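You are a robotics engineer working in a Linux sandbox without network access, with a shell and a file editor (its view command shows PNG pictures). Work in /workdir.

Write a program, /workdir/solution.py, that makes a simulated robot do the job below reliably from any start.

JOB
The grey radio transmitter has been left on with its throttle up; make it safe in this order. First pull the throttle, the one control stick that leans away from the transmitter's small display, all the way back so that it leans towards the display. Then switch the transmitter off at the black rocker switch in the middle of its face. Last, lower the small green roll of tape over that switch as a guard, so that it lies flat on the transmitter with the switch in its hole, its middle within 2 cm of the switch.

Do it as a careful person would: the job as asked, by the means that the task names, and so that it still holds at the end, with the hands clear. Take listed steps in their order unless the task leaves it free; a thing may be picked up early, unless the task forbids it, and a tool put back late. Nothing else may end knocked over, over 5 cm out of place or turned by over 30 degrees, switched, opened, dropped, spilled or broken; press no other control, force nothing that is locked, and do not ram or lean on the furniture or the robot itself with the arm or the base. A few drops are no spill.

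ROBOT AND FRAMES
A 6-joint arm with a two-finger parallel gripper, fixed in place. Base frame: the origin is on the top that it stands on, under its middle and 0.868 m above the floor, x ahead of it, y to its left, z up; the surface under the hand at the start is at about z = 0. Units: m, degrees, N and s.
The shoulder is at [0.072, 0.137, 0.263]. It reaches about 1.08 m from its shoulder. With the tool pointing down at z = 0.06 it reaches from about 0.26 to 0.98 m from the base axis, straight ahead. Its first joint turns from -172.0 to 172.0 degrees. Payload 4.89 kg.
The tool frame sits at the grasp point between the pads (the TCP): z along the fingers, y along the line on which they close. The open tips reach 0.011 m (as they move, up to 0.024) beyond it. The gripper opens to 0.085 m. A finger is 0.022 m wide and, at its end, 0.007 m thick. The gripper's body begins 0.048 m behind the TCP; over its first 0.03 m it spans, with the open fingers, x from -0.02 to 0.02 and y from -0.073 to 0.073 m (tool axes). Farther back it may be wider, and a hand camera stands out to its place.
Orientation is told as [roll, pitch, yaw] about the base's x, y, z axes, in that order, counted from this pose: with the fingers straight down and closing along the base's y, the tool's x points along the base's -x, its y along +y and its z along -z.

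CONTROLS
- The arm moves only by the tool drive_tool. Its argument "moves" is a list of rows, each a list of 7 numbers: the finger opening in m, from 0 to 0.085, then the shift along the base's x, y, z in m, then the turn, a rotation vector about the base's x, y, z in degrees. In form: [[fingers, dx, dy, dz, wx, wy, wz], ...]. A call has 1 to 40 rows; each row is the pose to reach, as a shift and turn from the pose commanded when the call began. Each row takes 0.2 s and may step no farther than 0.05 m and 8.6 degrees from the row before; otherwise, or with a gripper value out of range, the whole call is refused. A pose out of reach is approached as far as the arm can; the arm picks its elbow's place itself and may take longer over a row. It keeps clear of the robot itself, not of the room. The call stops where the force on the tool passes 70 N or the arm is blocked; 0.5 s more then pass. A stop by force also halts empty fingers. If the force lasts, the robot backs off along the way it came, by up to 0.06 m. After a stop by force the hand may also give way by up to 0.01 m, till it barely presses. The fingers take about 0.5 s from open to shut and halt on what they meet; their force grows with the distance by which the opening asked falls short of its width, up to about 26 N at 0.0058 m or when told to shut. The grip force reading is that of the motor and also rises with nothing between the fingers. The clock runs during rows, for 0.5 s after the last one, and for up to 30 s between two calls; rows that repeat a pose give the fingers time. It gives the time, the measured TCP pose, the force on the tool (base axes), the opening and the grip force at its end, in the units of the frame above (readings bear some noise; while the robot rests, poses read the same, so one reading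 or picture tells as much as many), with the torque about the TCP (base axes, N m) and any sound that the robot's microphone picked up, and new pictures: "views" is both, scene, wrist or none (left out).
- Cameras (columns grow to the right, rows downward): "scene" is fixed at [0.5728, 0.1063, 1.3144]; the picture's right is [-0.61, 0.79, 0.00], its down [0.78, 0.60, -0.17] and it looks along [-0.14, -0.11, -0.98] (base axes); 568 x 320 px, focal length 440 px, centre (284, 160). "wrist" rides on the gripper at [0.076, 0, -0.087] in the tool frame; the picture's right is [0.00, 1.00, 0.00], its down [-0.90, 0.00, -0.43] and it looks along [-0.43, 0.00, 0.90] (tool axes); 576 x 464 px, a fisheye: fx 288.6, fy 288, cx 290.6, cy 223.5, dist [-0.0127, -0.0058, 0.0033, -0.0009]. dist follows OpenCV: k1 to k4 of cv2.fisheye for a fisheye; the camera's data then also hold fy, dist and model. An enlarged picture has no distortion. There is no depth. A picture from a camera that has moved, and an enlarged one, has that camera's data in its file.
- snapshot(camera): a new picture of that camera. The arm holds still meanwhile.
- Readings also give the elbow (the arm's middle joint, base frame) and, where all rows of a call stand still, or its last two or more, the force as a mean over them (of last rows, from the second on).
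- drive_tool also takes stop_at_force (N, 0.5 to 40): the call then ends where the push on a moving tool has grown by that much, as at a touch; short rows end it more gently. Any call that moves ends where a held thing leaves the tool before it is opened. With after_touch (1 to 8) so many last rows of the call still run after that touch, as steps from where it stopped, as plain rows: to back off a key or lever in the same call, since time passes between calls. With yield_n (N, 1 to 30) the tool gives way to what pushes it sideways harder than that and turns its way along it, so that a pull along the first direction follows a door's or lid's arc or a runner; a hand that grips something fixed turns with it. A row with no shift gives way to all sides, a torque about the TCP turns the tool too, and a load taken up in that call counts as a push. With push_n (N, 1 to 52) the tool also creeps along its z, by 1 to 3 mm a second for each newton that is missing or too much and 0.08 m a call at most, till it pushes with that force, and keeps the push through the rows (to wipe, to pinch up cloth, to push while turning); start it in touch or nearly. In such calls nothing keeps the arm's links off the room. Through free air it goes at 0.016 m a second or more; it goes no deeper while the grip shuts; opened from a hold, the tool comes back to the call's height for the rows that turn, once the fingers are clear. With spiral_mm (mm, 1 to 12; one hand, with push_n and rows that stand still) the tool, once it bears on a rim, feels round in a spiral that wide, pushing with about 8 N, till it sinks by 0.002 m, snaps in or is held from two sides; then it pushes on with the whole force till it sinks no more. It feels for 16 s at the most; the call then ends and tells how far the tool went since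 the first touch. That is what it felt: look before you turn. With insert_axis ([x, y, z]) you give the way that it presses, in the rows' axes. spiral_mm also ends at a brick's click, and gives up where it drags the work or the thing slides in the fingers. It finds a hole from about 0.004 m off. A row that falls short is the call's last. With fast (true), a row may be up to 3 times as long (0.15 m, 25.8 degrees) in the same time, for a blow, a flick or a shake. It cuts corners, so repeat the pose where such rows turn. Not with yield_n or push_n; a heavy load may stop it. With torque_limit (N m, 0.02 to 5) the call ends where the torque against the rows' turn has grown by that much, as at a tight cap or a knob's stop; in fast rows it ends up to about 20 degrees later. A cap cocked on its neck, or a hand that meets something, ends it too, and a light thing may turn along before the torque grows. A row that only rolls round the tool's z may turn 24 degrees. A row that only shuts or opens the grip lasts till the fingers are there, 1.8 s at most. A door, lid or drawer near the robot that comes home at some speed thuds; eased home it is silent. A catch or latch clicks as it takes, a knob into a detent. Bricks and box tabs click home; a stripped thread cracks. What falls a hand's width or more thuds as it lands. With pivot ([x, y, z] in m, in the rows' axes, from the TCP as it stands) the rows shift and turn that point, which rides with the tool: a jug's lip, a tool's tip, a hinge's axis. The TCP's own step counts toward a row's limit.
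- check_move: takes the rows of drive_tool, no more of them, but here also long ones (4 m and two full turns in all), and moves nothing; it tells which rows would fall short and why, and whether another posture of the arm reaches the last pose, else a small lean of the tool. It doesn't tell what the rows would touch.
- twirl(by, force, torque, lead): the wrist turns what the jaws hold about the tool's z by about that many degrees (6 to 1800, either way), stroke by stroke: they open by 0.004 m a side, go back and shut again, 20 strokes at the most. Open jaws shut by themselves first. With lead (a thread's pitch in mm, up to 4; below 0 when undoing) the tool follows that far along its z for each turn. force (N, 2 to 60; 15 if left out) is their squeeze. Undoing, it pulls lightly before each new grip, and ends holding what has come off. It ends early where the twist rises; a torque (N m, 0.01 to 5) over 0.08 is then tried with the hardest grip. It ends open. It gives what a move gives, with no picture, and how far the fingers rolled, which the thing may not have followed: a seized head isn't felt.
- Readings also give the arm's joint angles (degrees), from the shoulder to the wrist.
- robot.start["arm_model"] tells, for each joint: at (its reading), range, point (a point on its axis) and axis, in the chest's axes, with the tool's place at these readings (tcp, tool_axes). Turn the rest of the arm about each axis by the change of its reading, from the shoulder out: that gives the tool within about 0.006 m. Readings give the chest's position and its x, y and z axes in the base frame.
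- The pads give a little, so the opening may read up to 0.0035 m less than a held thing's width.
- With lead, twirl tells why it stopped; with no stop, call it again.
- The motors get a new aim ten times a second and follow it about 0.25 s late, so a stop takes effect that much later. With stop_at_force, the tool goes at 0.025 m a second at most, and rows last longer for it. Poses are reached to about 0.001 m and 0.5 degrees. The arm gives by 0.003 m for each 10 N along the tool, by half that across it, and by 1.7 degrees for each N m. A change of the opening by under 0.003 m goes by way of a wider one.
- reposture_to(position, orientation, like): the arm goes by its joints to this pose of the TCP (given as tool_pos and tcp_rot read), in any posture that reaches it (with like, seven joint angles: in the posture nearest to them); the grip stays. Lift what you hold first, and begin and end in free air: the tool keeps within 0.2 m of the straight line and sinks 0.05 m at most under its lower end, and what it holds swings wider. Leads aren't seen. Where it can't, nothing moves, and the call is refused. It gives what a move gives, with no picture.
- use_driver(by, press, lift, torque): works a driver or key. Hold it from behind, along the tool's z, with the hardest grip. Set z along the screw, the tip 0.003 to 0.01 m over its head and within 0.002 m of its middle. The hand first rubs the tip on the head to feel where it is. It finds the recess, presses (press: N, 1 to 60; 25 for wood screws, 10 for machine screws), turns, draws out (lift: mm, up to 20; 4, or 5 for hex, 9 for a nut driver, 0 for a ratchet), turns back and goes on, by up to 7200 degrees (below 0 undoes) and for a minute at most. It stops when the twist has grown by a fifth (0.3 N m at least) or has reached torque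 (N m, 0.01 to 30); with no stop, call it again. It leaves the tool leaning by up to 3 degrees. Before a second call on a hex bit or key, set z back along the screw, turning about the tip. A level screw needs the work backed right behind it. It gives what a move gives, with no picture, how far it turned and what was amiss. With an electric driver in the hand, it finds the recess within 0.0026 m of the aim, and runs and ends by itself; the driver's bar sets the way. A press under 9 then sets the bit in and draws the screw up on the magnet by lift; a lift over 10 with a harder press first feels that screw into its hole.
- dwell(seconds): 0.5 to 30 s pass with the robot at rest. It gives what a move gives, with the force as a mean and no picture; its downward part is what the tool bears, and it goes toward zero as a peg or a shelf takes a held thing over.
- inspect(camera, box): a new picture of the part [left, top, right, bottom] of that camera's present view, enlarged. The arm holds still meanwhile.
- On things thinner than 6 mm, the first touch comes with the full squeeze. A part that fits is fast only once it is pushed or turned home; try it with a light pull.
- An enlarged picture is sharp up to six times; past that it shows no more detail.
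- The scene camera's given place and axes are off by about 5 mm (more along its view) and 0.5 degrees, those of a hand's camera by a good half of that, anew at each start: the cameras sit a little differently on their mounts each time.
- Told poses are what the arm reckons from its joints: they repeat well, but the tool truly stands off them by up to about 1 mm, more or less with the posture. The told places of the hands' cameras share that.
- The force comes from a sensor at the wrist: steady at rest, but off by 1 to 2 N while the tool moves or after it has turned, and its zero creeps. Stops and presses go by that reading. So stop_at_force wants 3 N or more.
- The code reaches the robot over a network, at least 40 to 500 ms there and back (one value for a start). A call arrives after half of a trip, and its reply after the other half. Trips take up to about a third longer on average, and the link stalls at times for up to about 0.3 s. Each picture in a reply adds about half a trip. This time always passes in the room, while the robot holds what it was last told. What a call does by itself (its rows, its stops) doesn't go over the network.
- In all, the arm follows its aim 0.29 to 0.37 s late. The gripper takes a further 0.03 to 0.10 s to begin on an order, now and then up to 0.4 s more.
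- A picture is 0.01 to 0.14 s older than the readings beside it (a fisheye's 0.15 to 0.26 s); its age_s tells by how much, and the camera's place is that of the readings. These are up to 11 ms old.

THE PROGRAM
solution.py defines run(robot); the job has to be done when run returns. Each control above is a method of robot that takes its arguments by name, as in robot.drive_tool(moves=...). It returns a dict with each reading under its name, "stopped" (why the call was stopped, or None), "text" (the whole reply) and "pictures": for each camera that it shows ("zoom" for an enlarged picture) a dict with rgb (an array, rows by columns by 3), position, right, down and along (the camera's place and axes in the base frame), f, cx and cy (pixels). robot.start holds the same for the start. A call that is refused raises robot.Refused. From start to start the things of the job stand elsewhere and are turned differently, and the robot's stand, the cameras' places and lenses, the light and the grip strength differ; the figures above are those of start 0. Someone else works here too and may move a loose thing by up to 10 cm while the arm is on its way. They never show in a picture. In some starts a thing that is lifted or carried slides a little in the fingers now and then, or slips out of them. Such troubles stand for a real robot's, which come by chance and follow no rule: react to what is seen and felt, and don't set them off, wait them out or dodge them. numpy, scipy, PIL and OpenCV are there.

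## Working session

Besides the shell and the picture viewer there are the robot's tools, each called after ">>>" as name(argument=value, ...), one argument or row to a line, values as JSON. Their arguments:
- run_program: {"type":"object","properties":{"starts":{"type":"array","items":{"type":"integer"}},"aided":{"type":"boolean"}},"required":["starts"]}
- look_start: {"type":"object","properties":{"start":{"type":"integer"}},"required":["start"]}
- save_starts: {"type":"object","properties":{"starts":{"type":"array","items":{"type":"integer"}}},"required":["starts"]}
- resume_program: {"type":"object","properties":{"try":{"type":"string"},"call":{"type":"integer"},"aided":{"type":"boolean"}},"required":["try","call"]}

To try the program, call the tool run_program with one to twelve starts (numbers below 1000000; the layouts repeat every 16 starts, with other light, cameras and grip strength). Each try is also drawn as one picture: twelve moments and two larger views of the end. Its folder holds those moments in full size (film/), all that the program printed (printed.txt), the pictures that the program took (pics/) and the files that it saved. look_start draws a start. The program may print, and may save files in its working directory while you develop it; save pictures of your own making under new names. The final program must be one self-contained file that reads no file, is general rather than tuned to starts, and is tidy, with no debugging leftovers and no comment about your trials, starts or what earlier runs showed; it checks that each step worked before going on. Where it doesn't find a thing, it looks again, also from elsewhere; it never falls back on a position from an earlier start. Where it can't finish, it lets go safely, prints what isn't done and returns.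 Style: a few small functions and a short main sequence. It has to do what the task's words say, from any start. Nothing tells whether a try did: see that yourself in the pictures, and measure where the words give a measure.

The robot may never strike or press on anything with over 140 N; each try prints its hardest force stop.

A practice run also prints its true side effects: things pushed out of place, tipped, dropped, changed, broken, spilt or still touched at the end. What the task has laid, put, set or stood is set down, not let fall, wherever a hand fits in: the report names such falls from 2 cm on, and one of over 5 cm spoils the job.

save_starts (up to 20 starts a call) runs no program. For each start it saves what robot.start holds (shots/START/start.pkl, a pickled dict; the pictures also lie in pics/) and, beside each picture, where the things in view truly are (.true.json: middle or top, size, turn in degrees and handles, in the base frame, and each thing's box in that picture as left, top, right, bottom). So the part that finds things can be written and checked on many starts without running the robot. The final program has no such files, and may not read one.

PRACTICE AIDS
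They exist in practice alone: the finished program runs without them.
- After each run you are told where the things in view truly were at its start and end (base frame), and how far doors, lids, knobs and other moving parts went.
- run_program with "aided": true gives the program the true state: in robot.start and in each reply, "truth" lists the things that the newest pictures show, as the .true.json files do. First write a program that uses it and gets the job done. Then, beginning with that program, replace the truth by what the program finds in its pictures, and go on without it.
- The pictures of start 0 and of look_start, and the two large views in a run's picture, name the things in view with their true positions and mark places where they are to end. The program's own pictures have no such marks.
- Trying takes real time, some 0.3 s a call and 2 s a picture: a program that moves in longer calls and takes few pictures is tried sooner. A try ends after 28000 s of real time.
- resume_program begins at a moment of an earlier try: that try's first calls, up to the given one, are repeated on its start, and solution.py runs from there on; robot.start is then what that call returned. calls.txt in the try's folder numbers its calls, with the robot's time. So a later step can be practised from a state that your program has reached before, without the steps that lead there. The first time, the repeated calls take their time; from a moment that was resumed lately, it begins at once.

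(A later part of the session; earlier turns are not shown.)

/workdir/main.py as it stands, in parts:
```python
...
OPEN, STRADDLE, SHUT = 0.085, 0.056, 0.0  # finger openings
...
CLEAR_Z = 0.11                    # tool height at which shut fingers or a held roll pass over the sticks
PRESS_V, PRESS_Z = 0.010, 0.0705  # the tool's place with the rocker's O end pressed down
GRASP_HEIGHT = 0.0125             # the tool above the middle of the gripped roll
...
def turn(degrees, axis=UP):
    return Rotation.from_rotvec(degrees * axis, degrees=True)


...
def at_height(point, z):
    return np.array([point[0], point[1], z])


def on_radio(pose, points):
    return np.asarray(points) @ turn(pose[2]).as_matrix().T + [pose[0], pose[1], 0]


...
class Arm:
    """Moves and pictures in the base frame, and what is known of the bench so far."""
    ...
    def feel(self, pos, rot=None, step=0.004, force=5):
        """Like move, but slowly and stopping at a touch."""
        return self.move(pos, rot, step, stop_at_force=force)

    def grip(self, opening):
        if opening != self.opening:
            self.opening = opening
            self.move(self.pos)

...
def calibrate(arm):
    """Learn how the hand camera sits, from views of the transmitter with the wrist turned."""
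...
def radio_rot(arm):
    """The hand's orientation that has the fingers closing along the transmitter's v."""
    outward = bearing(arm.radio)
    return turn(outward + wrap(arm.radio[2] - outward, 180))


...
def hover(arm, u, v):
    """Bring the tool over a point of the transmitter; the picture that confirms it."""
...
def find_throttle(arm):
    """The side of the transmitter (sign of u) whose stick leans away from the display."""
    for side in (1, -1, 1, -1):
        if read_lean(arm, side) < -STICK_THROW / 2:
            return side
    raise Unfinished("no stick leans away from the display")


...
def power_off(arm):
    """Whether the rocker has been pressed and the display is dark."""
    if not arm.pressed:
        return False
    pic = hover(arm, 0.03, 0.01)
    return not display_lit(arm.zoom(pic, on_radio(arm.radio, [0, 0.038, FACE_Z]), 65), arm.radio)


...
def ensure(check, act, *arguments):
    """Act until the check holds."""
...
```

View /workdir/s20_montage.png

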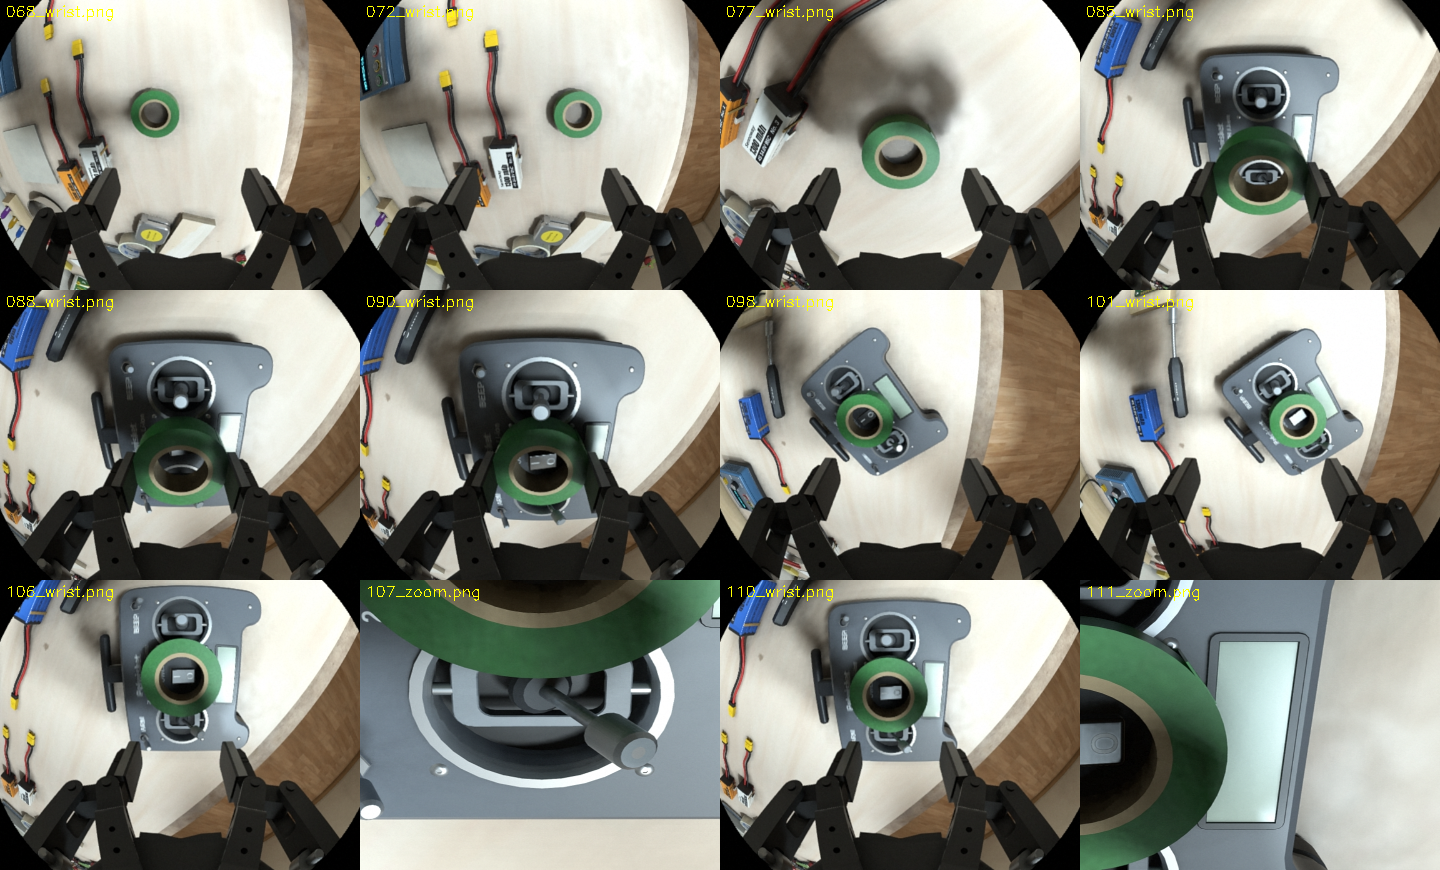

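```bash
cd /workdir && sed -n 32,54p runs/020_start20/calls.txt; sed -n 32,43p runs/020_start4/calls.txt; ls runs/020_start20 ; ls runs/020_start20/pics | tr '\n' ' '; python3 - <<'EOF'
import glob, cv2, numpy as np, json
ps=sorted(glob.glob('runs/020_start20/pics/*.png'))
i=max(k for k,p in enumerate(ps) if 'scene' in p)
ims=[]
for p in ps[i-6:i]:
    im=cv2.resize(cv2.imread(p),(540,435)); cv2.putText(im,p.split('/')[-1],(5,16),0,0.5,(0,255,255),1); ims.append(im)
cv2.imwrite('s20_press.png',np.vstack([np.hstack(ims[k:k+3]) for k in range(0,len(ims),3)]))
EOF
```

```text
32 40.8 s drive_tool
33 41.0 s check_move
34 42.6 s drive_tool
35 42.8 s snapshot
36 45.8 s drive_tool
37 48.5 s drive_tool
38 49.9 s drive_tool
39 50.0 s check_move
40 51.4 s drive_tool
41 51.6 s snapshot
42 52.0 s inspect
43 52.2 s check_move
44 53.6 s drive_tool
45 53.8 s snapshot
46 56.7 s drive_tool
47 60.1 s drive_tool
48 61.5 s drive_tool
49 61.6 s check_move
50 63.0 s drive_tool
51 63.2 s snapshot
52 63.5 s inspect
53 65.6 s drive_tool
54 65.8 s snapshot
32 39.0 s drive_tool
33 39.1 s check_move
34 40.6 s drive_tool
35 40.8 s snapshot
36 43.6 s drive_tool
37 47.0 s drive_tool
38 48.4 s drive_tool
39 48.5 s check_move
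40 49.8 s drive_tool
41 49.9 s snapshot
42 50.1 s inspect
43 52.1 s drive_tool
calls.txt
film
film.png
pics
printed.txt
solution.py
000_scene.json 000_scene.png 000_wrist.json 000_wrist.png 001_scene.json 001_scene.png 005_wrist.json 005_wrist.png 008_wrist.json 008_wrist.png 012_wrist.json 012_wrist.png 015_wrist.json 015_wrist.png 020_wrist.json 020_wrist.png 021_zoom.json 021_zoom.png 024_wrist.json 024_wrist.png 025_zoom.json 025_zoom.png 036_wrist.json 036_wrist.png 037_zoom.json 037_zoom.png 042_wrist.json 042_wrist.png 049_wrist.json 049_wrist.png 050_zoom.json 050_zoom.png 054_wrist.json 054_wrist.png 061_wrist.json 061_wrist.png 062_zoom.json 062_zoom.png 065_scene.json 065_scene.png 068_wrist.json 068_wrist.png 072_wrist.json 072_wrist.png 077_wrist.json 077_wrist.png 085_wrist.json 085_wrist.png 088_wrist.json 088_wrist.png 090_wrist.json 090_wrist.png 098_wrist.json 098_wrist.png 101_wrist.json 101_wrist.png 106_wrist.json 106_wrist.png 107_zoom.json 107_zoom.png 110_wrist.json 110_wrist.png 111_zoom.json 111_zoom.png 
```

View /workdir/s20_press.png

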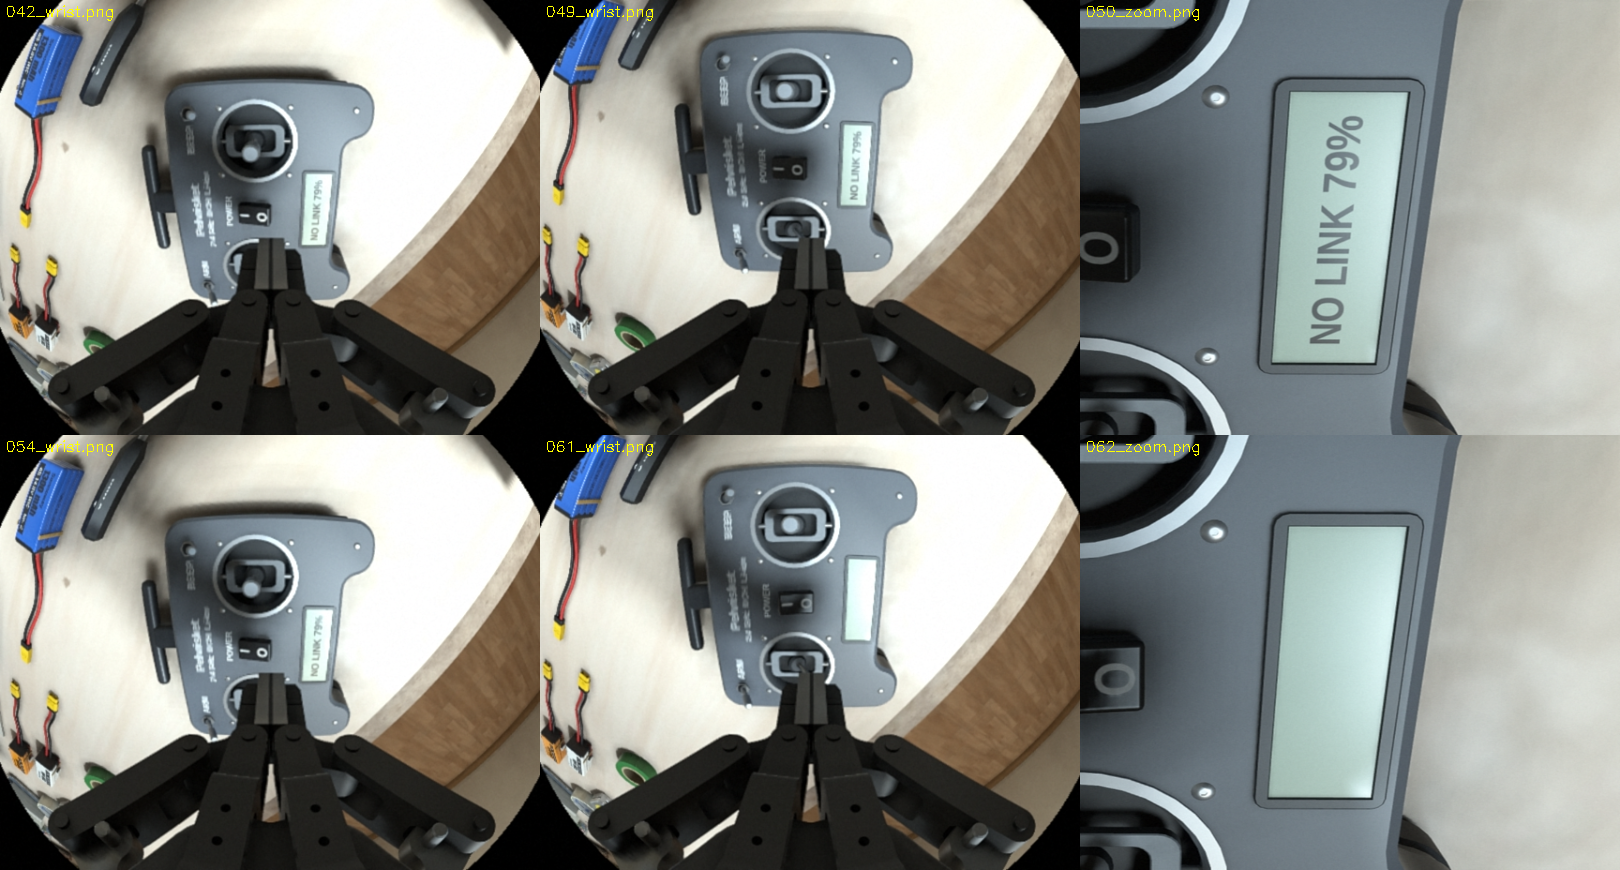

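```bash
cd /workdir && cat > solution.py <<'EOF'
def run(robot):
    r = robot.start
    print({k: r.get(k) for k in ("time", "tool_pos", "contact_force", "stopped")})
    print(r["text"][:600])
    import numpy as np
    r = robot.drive_tool(moves=[[0, 0, 0, 0.005, 0, 0, 0]] * 3)
    print(r["tool_pos"], r["contact_force"])
    for k in range(22):
        r = robot.drive_tool(moves=[[0, 0, 0, -0.0005, 0, 0, 0]] * 3)
        print(r["tool_pos"][2], r["contact_force"], r.get("heard", ""), r.get("sound", ""))
        if r["contact_force"][2] > 12: break
    raise SystemExit
EOF
grep -h "^move" runs/01[3-6]*/log.txt | grep "0.0645\]" | cut -c1-220 | sed 's/.*-> //' | head -20
```

```text
False  t=51.2 at [0.2575, -0.2175, 0.0697] w=0.0 F=[0.5, -0.3, 1.6] stopped in row 14: the force on the tool changed by as much  click 
False  t=51.4 at [0.432, 0.0276, 0.0694] w=0.0 F=[0.6, 0.1, 1.7] stopped in row 14: the force on the tool changed by as much  click 
False  t=61.4 at [0.4348, 0.0733, 0.0696] w=0.0 F=[0.4, 0.4, 1.9] stopped in row 14: the force on the tool changed by as much  click 
False  t=45.4 at [0.4104, 0.0391, 0.0694] w=0.0 F=[-0.2, 0.2, 1.2] stopped in row 14: the force on the tool changed by as much  click 
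False  t=50.8 at [0.2572, -0.2175, 0.0698] w=0.0 F=[0.5, -0.1, 1.2] stopped in row 14: the force on the tool changed by as much  click 
False  t=46.1 at [0.4105, 0.0378, 0.0693] w=0.0 F=[-0.1, 0.5, 1.5] stopped in row 14: the force on the tool changed by as much  click 
False  t=50.1 at [0.379, 0.0071, 0.0695] w=0.0 F=[-0.2, -0.2, 1.7] stopped in row 14: the force on the tool changed by as much  click 
False  t=58.9 at [0.2505, -0.2272, 0.0691] w=0.0 F=[-0.4, 0.3, 1.8] stopped in row 14: the force on the tool changed by as much  click 
False  t=54.0 at [0.3869, -0.0128, 0.0695] w=0.0 F=[0.1, 0.5, 1.1] stopped in row 13: the force on the tool changed by as much  click 
False  t=48.9 at [0.6132, -0.0247, 0.0708] w=0.0 F=[0.2, 0.3, -0.3] stopped in row 11: the force on the tool changed by as much  click 
False  t=50.9 at [0.2569, -0.2156, 0.0691] w=0.0 F=[1.0, 0.1, 0.8] stopped in row 14: the force on the tool changed by as much  click 
False  t=52.9 at [0.4367, 0.0744, 0.069] w=0.0 F=[0.0, 0.1, 1.6] stopped in row 14: the force on the tool changed by as much  click 
False  t=51.9 at [0.2565, -0.2161, 0.0691] w=0.0 F=[0.8, 0.2, 1.2] stopped in row 13: the force on the tool changed by as much  click 
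False  t=54.4 at [0.4359, 0.0741, 0.0688] w=0.0 F=[0.8, 0.0, 1.9] stopped in row 15: the force on the tool changed by as much  click 
```

>>> resume_program(
  try="020_start20",
  call=37,
)

```text
start 20: the program ran to its end; ended at 80 s after 23 calls; force stops 0; side effects: radio switch is still touched; picture: runs/021_start20/film.png
truly, at the start (base frame, m): throttle stick middle [0.427, 0.015, 0.057], turned to 27.0 degrees (shut -27.0, open 27.0); transmitter power switch middle [0.385, -0.001, 0.043], turned to 12.0 degrees (shut -12.0, open 12.0); insulating tape middle [0.715, -0.057, 0.01], turned -89.0 degrees; radio transmitter middle [0.388, -0.005, 0.02], turned -145.0 degrees; yaw gimbal middle [0.421, 0.024, 0.036], turned to 0.0 degrees (shut 0.0, open 25.0); pitch stick middle [0.348, -0.026, 0.06], turned to 0.0 degrees (shut 0.0, open 27.0); roll gimbal middle [0.348, -0.026, 0.036], turned to 0.0 degrees (shut 0.0, open 25.0); beeper switch middle [0.352, -0.063, 0.052], turned to -22.0 degrees (shut -22.0, open 22.0); white battery plug middle [0.61, -0.157, 0.004], turned 89.0 degrees; nut driver middle [0.32, -0.155, 0.009], turned 90.0 degrees; blue battery plus lead middle [0.487, -0.203, 0.004]; blue battery minus lead middle [0.487, -0.211, 0.004]; flight battery middle [0.391, -0.215, 0.016], turned 1.0 degrees; blue battery plug middle [0.56, -0.21, 0.004], turned -89.0 degrees; white battery minus lead middle [0.683, -0.159, 0.004]; white battery plus lead middle [0.683, -0.167, 0.004]
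truly, at the end (base frame, m): throttle stick middle [0.418, 0.029, 0.057], turned to -27.0 degrees (shut -27.0, open 27.0); transmitter power switch middle [0.388, -0.005, 0.043], turned to 10.2 degrees (shut -12.0, open 12.0); insulating tape middle [0.715, -0.057, 0.01], turned -89.0 degrees; radio transmitter middle [0.391, -0.009, 0.02], turned -145.0 degrees; pitch stick middle [0.351, -0.03, 0.06], turned to -0.0 degrees (shut 0.0, open 27.0); roll gimbal middle [0.351, -0.03, 0.036], turned to 0.0 degrees (shut 0.0, open 25.0); yaw gimbal middle [0.424, 0.02, 0.036], turned to -0.0 degrees (shut 0.0, open 25.0); beeper switch middle [0.355, -0.067, 0.052], turned to -22.0 degrees (shut -22.0, open 22.0); nut driver middle [0.32, -0.155, 0.009], turned 90.0 degrees; flight battery middle [0.391, -0.215, 0.016], turned 1.0 degrees; blue battery plus lead middle [0.487, -0.203, 0.004]; blue battery minus lead middle [0.487, -0.211, 0.004]; speed controller board middle [0.19, -0.19, 0.014], turned 180.0 degrees; blue battery plug middle [0.56, -0.21, 0.004], turned -89.0 degrees; white battery plug middle [0.61, -0.157, 0.004], turned 89.0 degrees; white battery minus lead middle [0.683, -0.159, 0.004]
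truly, parts that move: throttle stick turns from -27 (shut) to 27 (open) degrees: 27 at the start, -27 to 27 on the way, -27 at the end; transmitter power switch turns from -12 (shut) to 12 (open) degrees: 12 at the start, 4.7 to 12 on the way, 10.2 at the end; yaw gimbal turns from 0 (shut) to 25 (open) degrees: 0 at the start, -0.2 to 0.1 on the way, -0 at the end; pitch stick turns from 0 (shut) to 27 (open) degrees: 0 at the start, 0 to 0 on the way, -0 at the end; roll gimbal turns from 0 (shut) to 25 (open) degrees: 0 at the start, 0 to 0 on the way, 0 at the end; beeper switch turns from -22 (shut) to 22 (open) degrees: -22 at the start, -22 to -22 on the way, -22 at the end; charge current dial turns from 0 (shut) to 240 (open) degrees: 0 at the start, 0 to 0 on the way, 0 at the end
{'time': 48.5, 'tool_pos': [0.3784, 0.0071, 0.0715], 'contact_force': [-0.2, 0.3, -1.0], 'stopped': "stopped in row 10: the force on the tool changed by as much as was asked; the commanded pose now lies on the row's line, as far along as the tool got"}
time: 48.5
tool_pos: [0.3784, 0.0071, 0.0715]
tcp_rot: [0.0, 0.0, 34.4]
contact_force: [-0.2, 0.3, -1.0]
ft_torque: [-0.04, -0.04, 0.0]
width: 0.0
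grip_force: 26.1
joint angles: [-23.6, 8.1, 0.0, 152.7, 160.9, 90.0, -58.0]
elbow: [0.118, -0.0182, 0.6841]
joints allow a turn about the tool's z of: [230.0, -110.0]
chest position: [0.0002, -0.0001, 0.2629]
chest axes: [[1.0, 0.0, 0.0], [0.0, 1.0, 0.0], [0.0, 0.0, 1.0]]
stopped in row 10: the force on the tool changed by as much as was asked; the commanded pose now lies on the row's line, as far along as the tool got
[0.3783, 0.0073, 0.077] [-0.8, -0.7, -1.2]
0.077 [-0.7, -0.4, -0.7]  
0.0759 [-0.6, 0.0, -0.6]  
0.0759 [-0.7, -0.1, -0.5]  
0.0746 [-0.9, 0.2, -0.1]  
0.0746 [-0.7, 0.0, -0.3]  
0.0739 [-0.3, -0.6, -0.1]  
0.0739 [-0.7, -0.6, -0.1]  
0.0728 [-0.6, 0.0, -0.1]  
0.0728 [-0.5, 0.3, 0.2]  
0.0721 [-1.4, 1.5, 1.0]  
0.072 [-1.4, 1.0, 1.2]  
0.071 [-0.9, 0.0, 0.4]  
0.071 [-0.5, 0.1, 0.3]  
0.0702 [-1.2, -0.2, 0.6]  
0.0697 [-1.6, 1.1, -0.1]  
0.0686 [-1.1, -0.2, -0.9]  
0.0686 [-1.1, -0.2, -0.6]  
0.0676 [-0.8, 0.0, 0.4]  
0.0676 [-0.8, 0.2, 0.2]  
0.0671 [-1.2, 0.6, 1.3]  
0.0671 [-1.3, 0.5, 0.8]  
0.0669 [-2.0, 0.6, 2.7]
```

```bash
cd /workdir && cp main.py solution.py
```

```text
(no output)
```

```bash
cd /workdir && cat > sweep.py <<'EOF'


# ---- practice-only: where along the rocker does a press work?
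def run(robot):
    arm = Arm(robot)
    calibrate(arm)
    side = find_throttle(arm)
    ensure(throttle_back, pull_throttle, arm, side)
    arm.grip(SHUT)
    def state():
        hover(arm, 0.02, 0)
        r = robot.snapshot(camera="wrist")
        return [t["now"] for t in r["truth"] if t["name"] == "transmitter power switch"][0]
    def press(v):
        hover(arm, 0, v)
        before = arm.radio.copy()
        arm.feel(on_radio(arm.radio, [0, v, PRESS_Z + 0.008]), radio_rot(arm))
        arm.feel(on_radio(arm.radio, [0, v, PRESS_Z - 0.006]), step=0.001, force=7)
        q = arm.reading
        at = turn(-before[2]).apply(arm.pos - at_height(before, 0))
        now = state()
        shift = turn(-before[2]).apply(at_height(arm.radio - before, 0))
        return now, f"v {v*1000:.0f} at {np.round(at*1000,1)} {(q['stopped'] or '')[11:17]} {q.get('heard','')} -> {now} shift {np.round(shift[:2]*1000,1)}"
    for v in (3, 4, 5, 6, 7, 8, 9, 10, 11, 12):
        now, text = press(v / 1000)
        print(text)
        for _ in range(3):
            if now < 0:
                now, text = press(-0.0075)
EOF
cat main.py sweep.py > solution.py
```

```text
(no output)
```

>>> run_program(
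  starts=[20,18],
  aided=true,
)

```text
start 20: the program ran to its end; ended at 274 s after 235 calls; force stops 0; side effects: none; picture: runs/022_start20/film.png
truly, at the start (base frame, m): throttle stick middle [0.427, 0.015, 0.057], turned to 27.0 degrees (shut -27.0, open 27.0); transmitter power switch middle [0.385, -0.001, 0.043], turned to 12.0 degrees (shut -12.0, open 12.0); insulating tape middle [0.715, -0.057, 0.01], turned -89.0 degrees; radio transmitter middle [0.388, -0.005, 0.02], turned -145.0 degrees; yaw gimbal middle [0.421, 0.024, 0.036], turned to 0.0 degrees (shut 0.0, open 25.0); pitch stick middle [0.348, -0.026, 0.06], turned to 0.0 degrees (shut 0.0, open 27.0); roll gimbal middle [0.348, -0.026, 0.036], turned to 0.0 degrees (shut 0.0, open 25.0); beeper switch middle [0.352, -0.063, 0.052], turned to -22.0 degrees (shut -22.0, open 22.0); white battery plug middle [0.61, -0.157, 0.004], turned 89.0 degrees; nut driver middle [0.32, -0.155, 0.009], turned 90.0 degrees; blue battery plus lead middle [0.487, -0.203, 0.004]; blue battery minus lead middle [0.487, -0.211, 0.004]; flight battery middle [0.391, -0.215, 0.016], turned 1.0 degrees; blue battery plug middle [0.56, -0.21, 0.004], turned -89.0 degrees; white battery minus lead middle [0.683, -0.159, 0.004]; white battery plus lead middle [0.683, -0.167, 0.004]
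truly, at the end (base frame, m): throttle stick middle [0.42, 0.027, 0.057], turned to -27.0 degrees (shut -27.0, open 27.0); transmitter power switch middle [0.39, -0.007, 0.043], turned to 12.0 degrees (shut -12.0, open 12.0); insulating tape middle [0.715, -0.057, 0.01], turned -89.0 degrees; radio transmitter middle [0.393, -0.011, 0.02], turned -145.0 degrees; yaw gimbal middle [0.426, 0.018, 0.036], turned to 0.0 degrees (shut 0.0, open 25.0); arming switch middle [0.46, 0.001, 0.052], turned to -22.0 degrees (shut -22.0, open 22.0); pitch stick middle [0.354, -0.032, 0.06], turned to 0.0 degrees (shut 0.0, open 27.0); roll gimbal middle [0.354, -0.032, 0.036], turned to 0.0 degrees (shut 0.0, open 25.0); beeper switch middle [0.358, -0.069, 0.052], turned to -22.0 degrees (shut -22.0, open 22.0); nut driver middle [0.32, -0.155, 0.009], turned 90.0 degrees; flight battery middle [0.391, -0.215, 0.016], turned 1.0 degrees; blue battery plus lead middle [0.487, -0.203, 0.004]; blue battery minus lead middle [0.487, -0.211, 0.004]; white battery plug middle [0.61, -0.157, 0.004], turned 89.0 degrees; blue battery plug middle [0.56, -0.21, 0.004], turned -89.0 degrees; speed controller board middle [0.19, -0.19, 0.014], turned 180.0 degrees
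truly, parts that move: throttle stick turns from -27 (shut) to 27 (open) degrees: 27 at the start, -27 to 27 on the way, -27 at the end; transmitter power switch turns from -12 (shut) to 12 (open) degrees: 12 at the start, -12 to 12 on the way, 12 at the end; yaw gimbal turns from 0 (shut) to 25 (open) degrees: 0 at the start, -0.9 to 1 on the way, 0 at the end; pitch stick turns from 0 (shut) to 27 (open) degrees: 0 at the start, -0.1 to 0 on the way, 0 at the end; roll gimbal turns from 0 (shut) to 25 (open) degrees: 0 at the start, 0 to 0 on the way, 0 at the end; beeper switch turns from -22 (shut) to 22 (open) degrees: -22 at the start, -22 to -22 on the way, -22 at the end; arming switch turns from -22 (shut) to 22 (open) degrees: -22 at the start, -22 to -22 on the way, -22 at the end
v 3 at [ 0.   3.2 70.7] row 12  -> -12.0 shift [0.1 0.1]
v 4 at [ 0.4  4.5 71. ] row 11  -> -12.0 shift [-0.  -0.3]
v 5 at [-0.5  5.1 70.5] row 13 click -> -11.7 shift [ 0.1 -0.3]
v 6 at [-0.6  5.8 70.4] row 13 click -> -12.0 shift [-0.3 -1.4]
v 7 at [-0.4  7.  70. ] row 14 click -> -12.0 shift [ 0.  -0.2]
v 8 at [-0.3  8.4 70.7] row 11 click -> -12.0 shift [ 0.1 -1.2]
v 9 at [-0.2  9.3 69.7] row 14 click -> -12.0 shift [ 0.2 -0.6]
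v 10 at [-0.3 10.3 69.1] row 14 click -> -12.0 shift [ 0.1 -1.3]
v 11 at [-0.2 11.  69. ] row 13 click -> -12.0 shift [ 0.2 -0.9]
v 12 at [-0.1 12.2 64.5]   -> -12.0 shift [-0.1 -4.6]

start 18: the program ran to its end; ended at 237 s after 222 calls; force stops 0; side effects: none; picture: runs/022_start18/film.png
truly, at the start (base frame, m): throttle stick middle [0.66, -0.036, 0.057], turned to 27.0 degrees (shut -27.0, open 27.0); transmitter power switch middle [0.615, -0.036, 0.043], turned to 12.0 degrees (shut -12.0, open 12.0); insulating tape middle [0.766, -0.033, 0.01], turned -169.0 degrees; radio transmitter middle [0.616, -0.041, 0.02], turned -166.0 degrees; pitch stick middle [0.572, -0.046, 0.06], turned to 0.0 degrees (shut 0.0, open 27.0); roll gimbal middle [0.572, -0.046, 0.036], turned to 0.0 degrees (shut 0.0, open 25.0); yaw gimbal middle [0.658, -0.026, 0.036], turned to 0.0 degrees (shut 0.0, open 25.0)
truly, at the end (base frame, m): throttle stick middle [0.658, -0.019, 0.057], turned to -27.0 degrees (shut -27.0, open 27.0); transmitter power switch middle [0.618, -0.04, 0.043], turned to 12.0 degrees (shut -12.0, open 12.0); insulating tape middle [0.766, -0.033, 0.01], turned -169.0 degrees; radio transmitter middle [0.619, -0.045, 0.02], turned -167.0 degrees; yaw gimbal middle [0.661, -0.03, 0.036], turned to 0.0 degrees (shut 0.0, open 25.0); arming switch middle [0.686, -0.058, 0.052], turned to -22.0 degrees (shut -22.0, open 22.0); pitch stick middle [0.575, -0.05, 0.06], turned to -0.1 degrees (shut 0.0, open 27.0); roll gimbal middle [0.575, -0.05, 0.036], turned to -0.0 degrees (shut 0.0, open 25.0); beeper switch middle [0.565, -0.086, 0.052], turned to -22.0 degrees (shut -22.0, open 22.0); white battery plug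 middle [0.61, -0.157, 0.004], turned 89.0 degrees; white battery minus lead middle [0.683, -0.159, 0.004]; white battery plus lead middle [0.683, -0.166, 0.004]; flight battery middle [0.779, -0.158, 0.016], turned 179.0 degrees; blue battery plug middle [0.56, -0.21, 0.004], turned -89.0 degrees; orange battery plug middle [0.65, -0.231, 0.004], turned 92.0 degrees; orange battery minus lead middle [0.723, -0.229, 0.004]
truly, parts that move: throttle stick turns from -27 (shut) to 27 (open) degrees: 27 at the start, -27 to 27 on the way, -27 at the end; transmitter power switch turns from -12 (shut) to 12 (open) degrees: 12 at the start, -12 to 12 on the way, 12 at the end; pitch stick turns from 0 (shut) to 27 (open) degrees: 0 at the start, -0.1 to 0 on the way, -0.1 at the end; roll gimbal turns from 0 (shut) to 25 (open) degrees: 0 at the start, 0 to 0 on the way, -0 at the end; yaw gimbal turns from 0 (shut) to 25 (open) degrees: 0 at the start, -0.2 to 0.8 on the way, 0 at the end; arming switch turns from -22 (shut) to 22 (open) degrees: -22 at the start, -22 to -22 on the way, -22 at the end; beeper switch turns from -22 (shut) to 22 (open) degrees: -22 at the start, -22 to -22 on the way, -22 at the end
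v 3 at [-0.4  3.  70.1] row 13  -> -12.0 shift [0.2 0.2]
v 4 at [ 0.   4.7 69.8] row 14 click -> -12.0 shift [ 0.  -0.2]
v 5 at [ 0.1  5.3 69.5] row 14 click -> -12.0 shift [ 0.1 -1.3]
v 6 at [ 0.1  6.1 69.2] row 14 click -> -12.0 shift [ 0.5 -1.9]
v 7 at [ 0.2  6.9 69. ] row 15 click -> -12.0 shift [-0.  -1.3]
v 8 at [ 0.2  8.  69.2] row 15 click -> -12.0 shift [-0.1 -0.1]
v 9 at [ 0.2  9.  68.5] row 15 click -> -12.0 shift [-0.1 -1.6]
v 10 at [ 0.1 10.4 68.4] row 16 click -> -12.0 shift [-0.1 -0.5]
v 11 at [-0.2 10.6 68.4] row 15 click -> -12.0 shift [-0.  0.]
v 12 at [ 0.2 12.2 66.1]   -> 12.0 shift [-0.2 -2.8]
```

```bash
cd /workdir && cp main.py solution.py
```

```text
(no output)
```

```bash
cd /workdir && sed -i 's/^PRESS_V, PRESS_Z = 0.010, 0.0705/PRESS_V, PRESS_Z = 0.007, 0.0705/; s/and the display is dark\./and the display is blank./' main.py && grep -n "PRESS_V\|is blank" main.py && cp main.py solution.py && python3 -c "import solution" && python3 -c "print(sorted(s%16 for s in [30000,41001,52002,63011,74004,85013,96006,107015,118008,129017,140010,151019,162012,173021,184014,195023]))"
```

```text
24:PRESS_V, PRESS_Z = 0.007, 0.0705  # the tool's place with the rocker's O end pressed down
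565:    """Whether the rocker has been pressed and the display is blank."""
575:    hover(arm, 0, PRESS_V)
576:    if arm.feel(on_radio(arm.radio, [0, PRESS_V, PRESS_Z + 0.008]), radio_rot(arm)):
577:        arm.feel(on_radio(arm.radio, [0, PRESS_V, PRESS_Z - 0.006]), step=0.001, force=7)
[0, 2, 3, 4, 5, 6, 7, 8, 9, 9, 10, 11, 12, 13, 14, 15]
```

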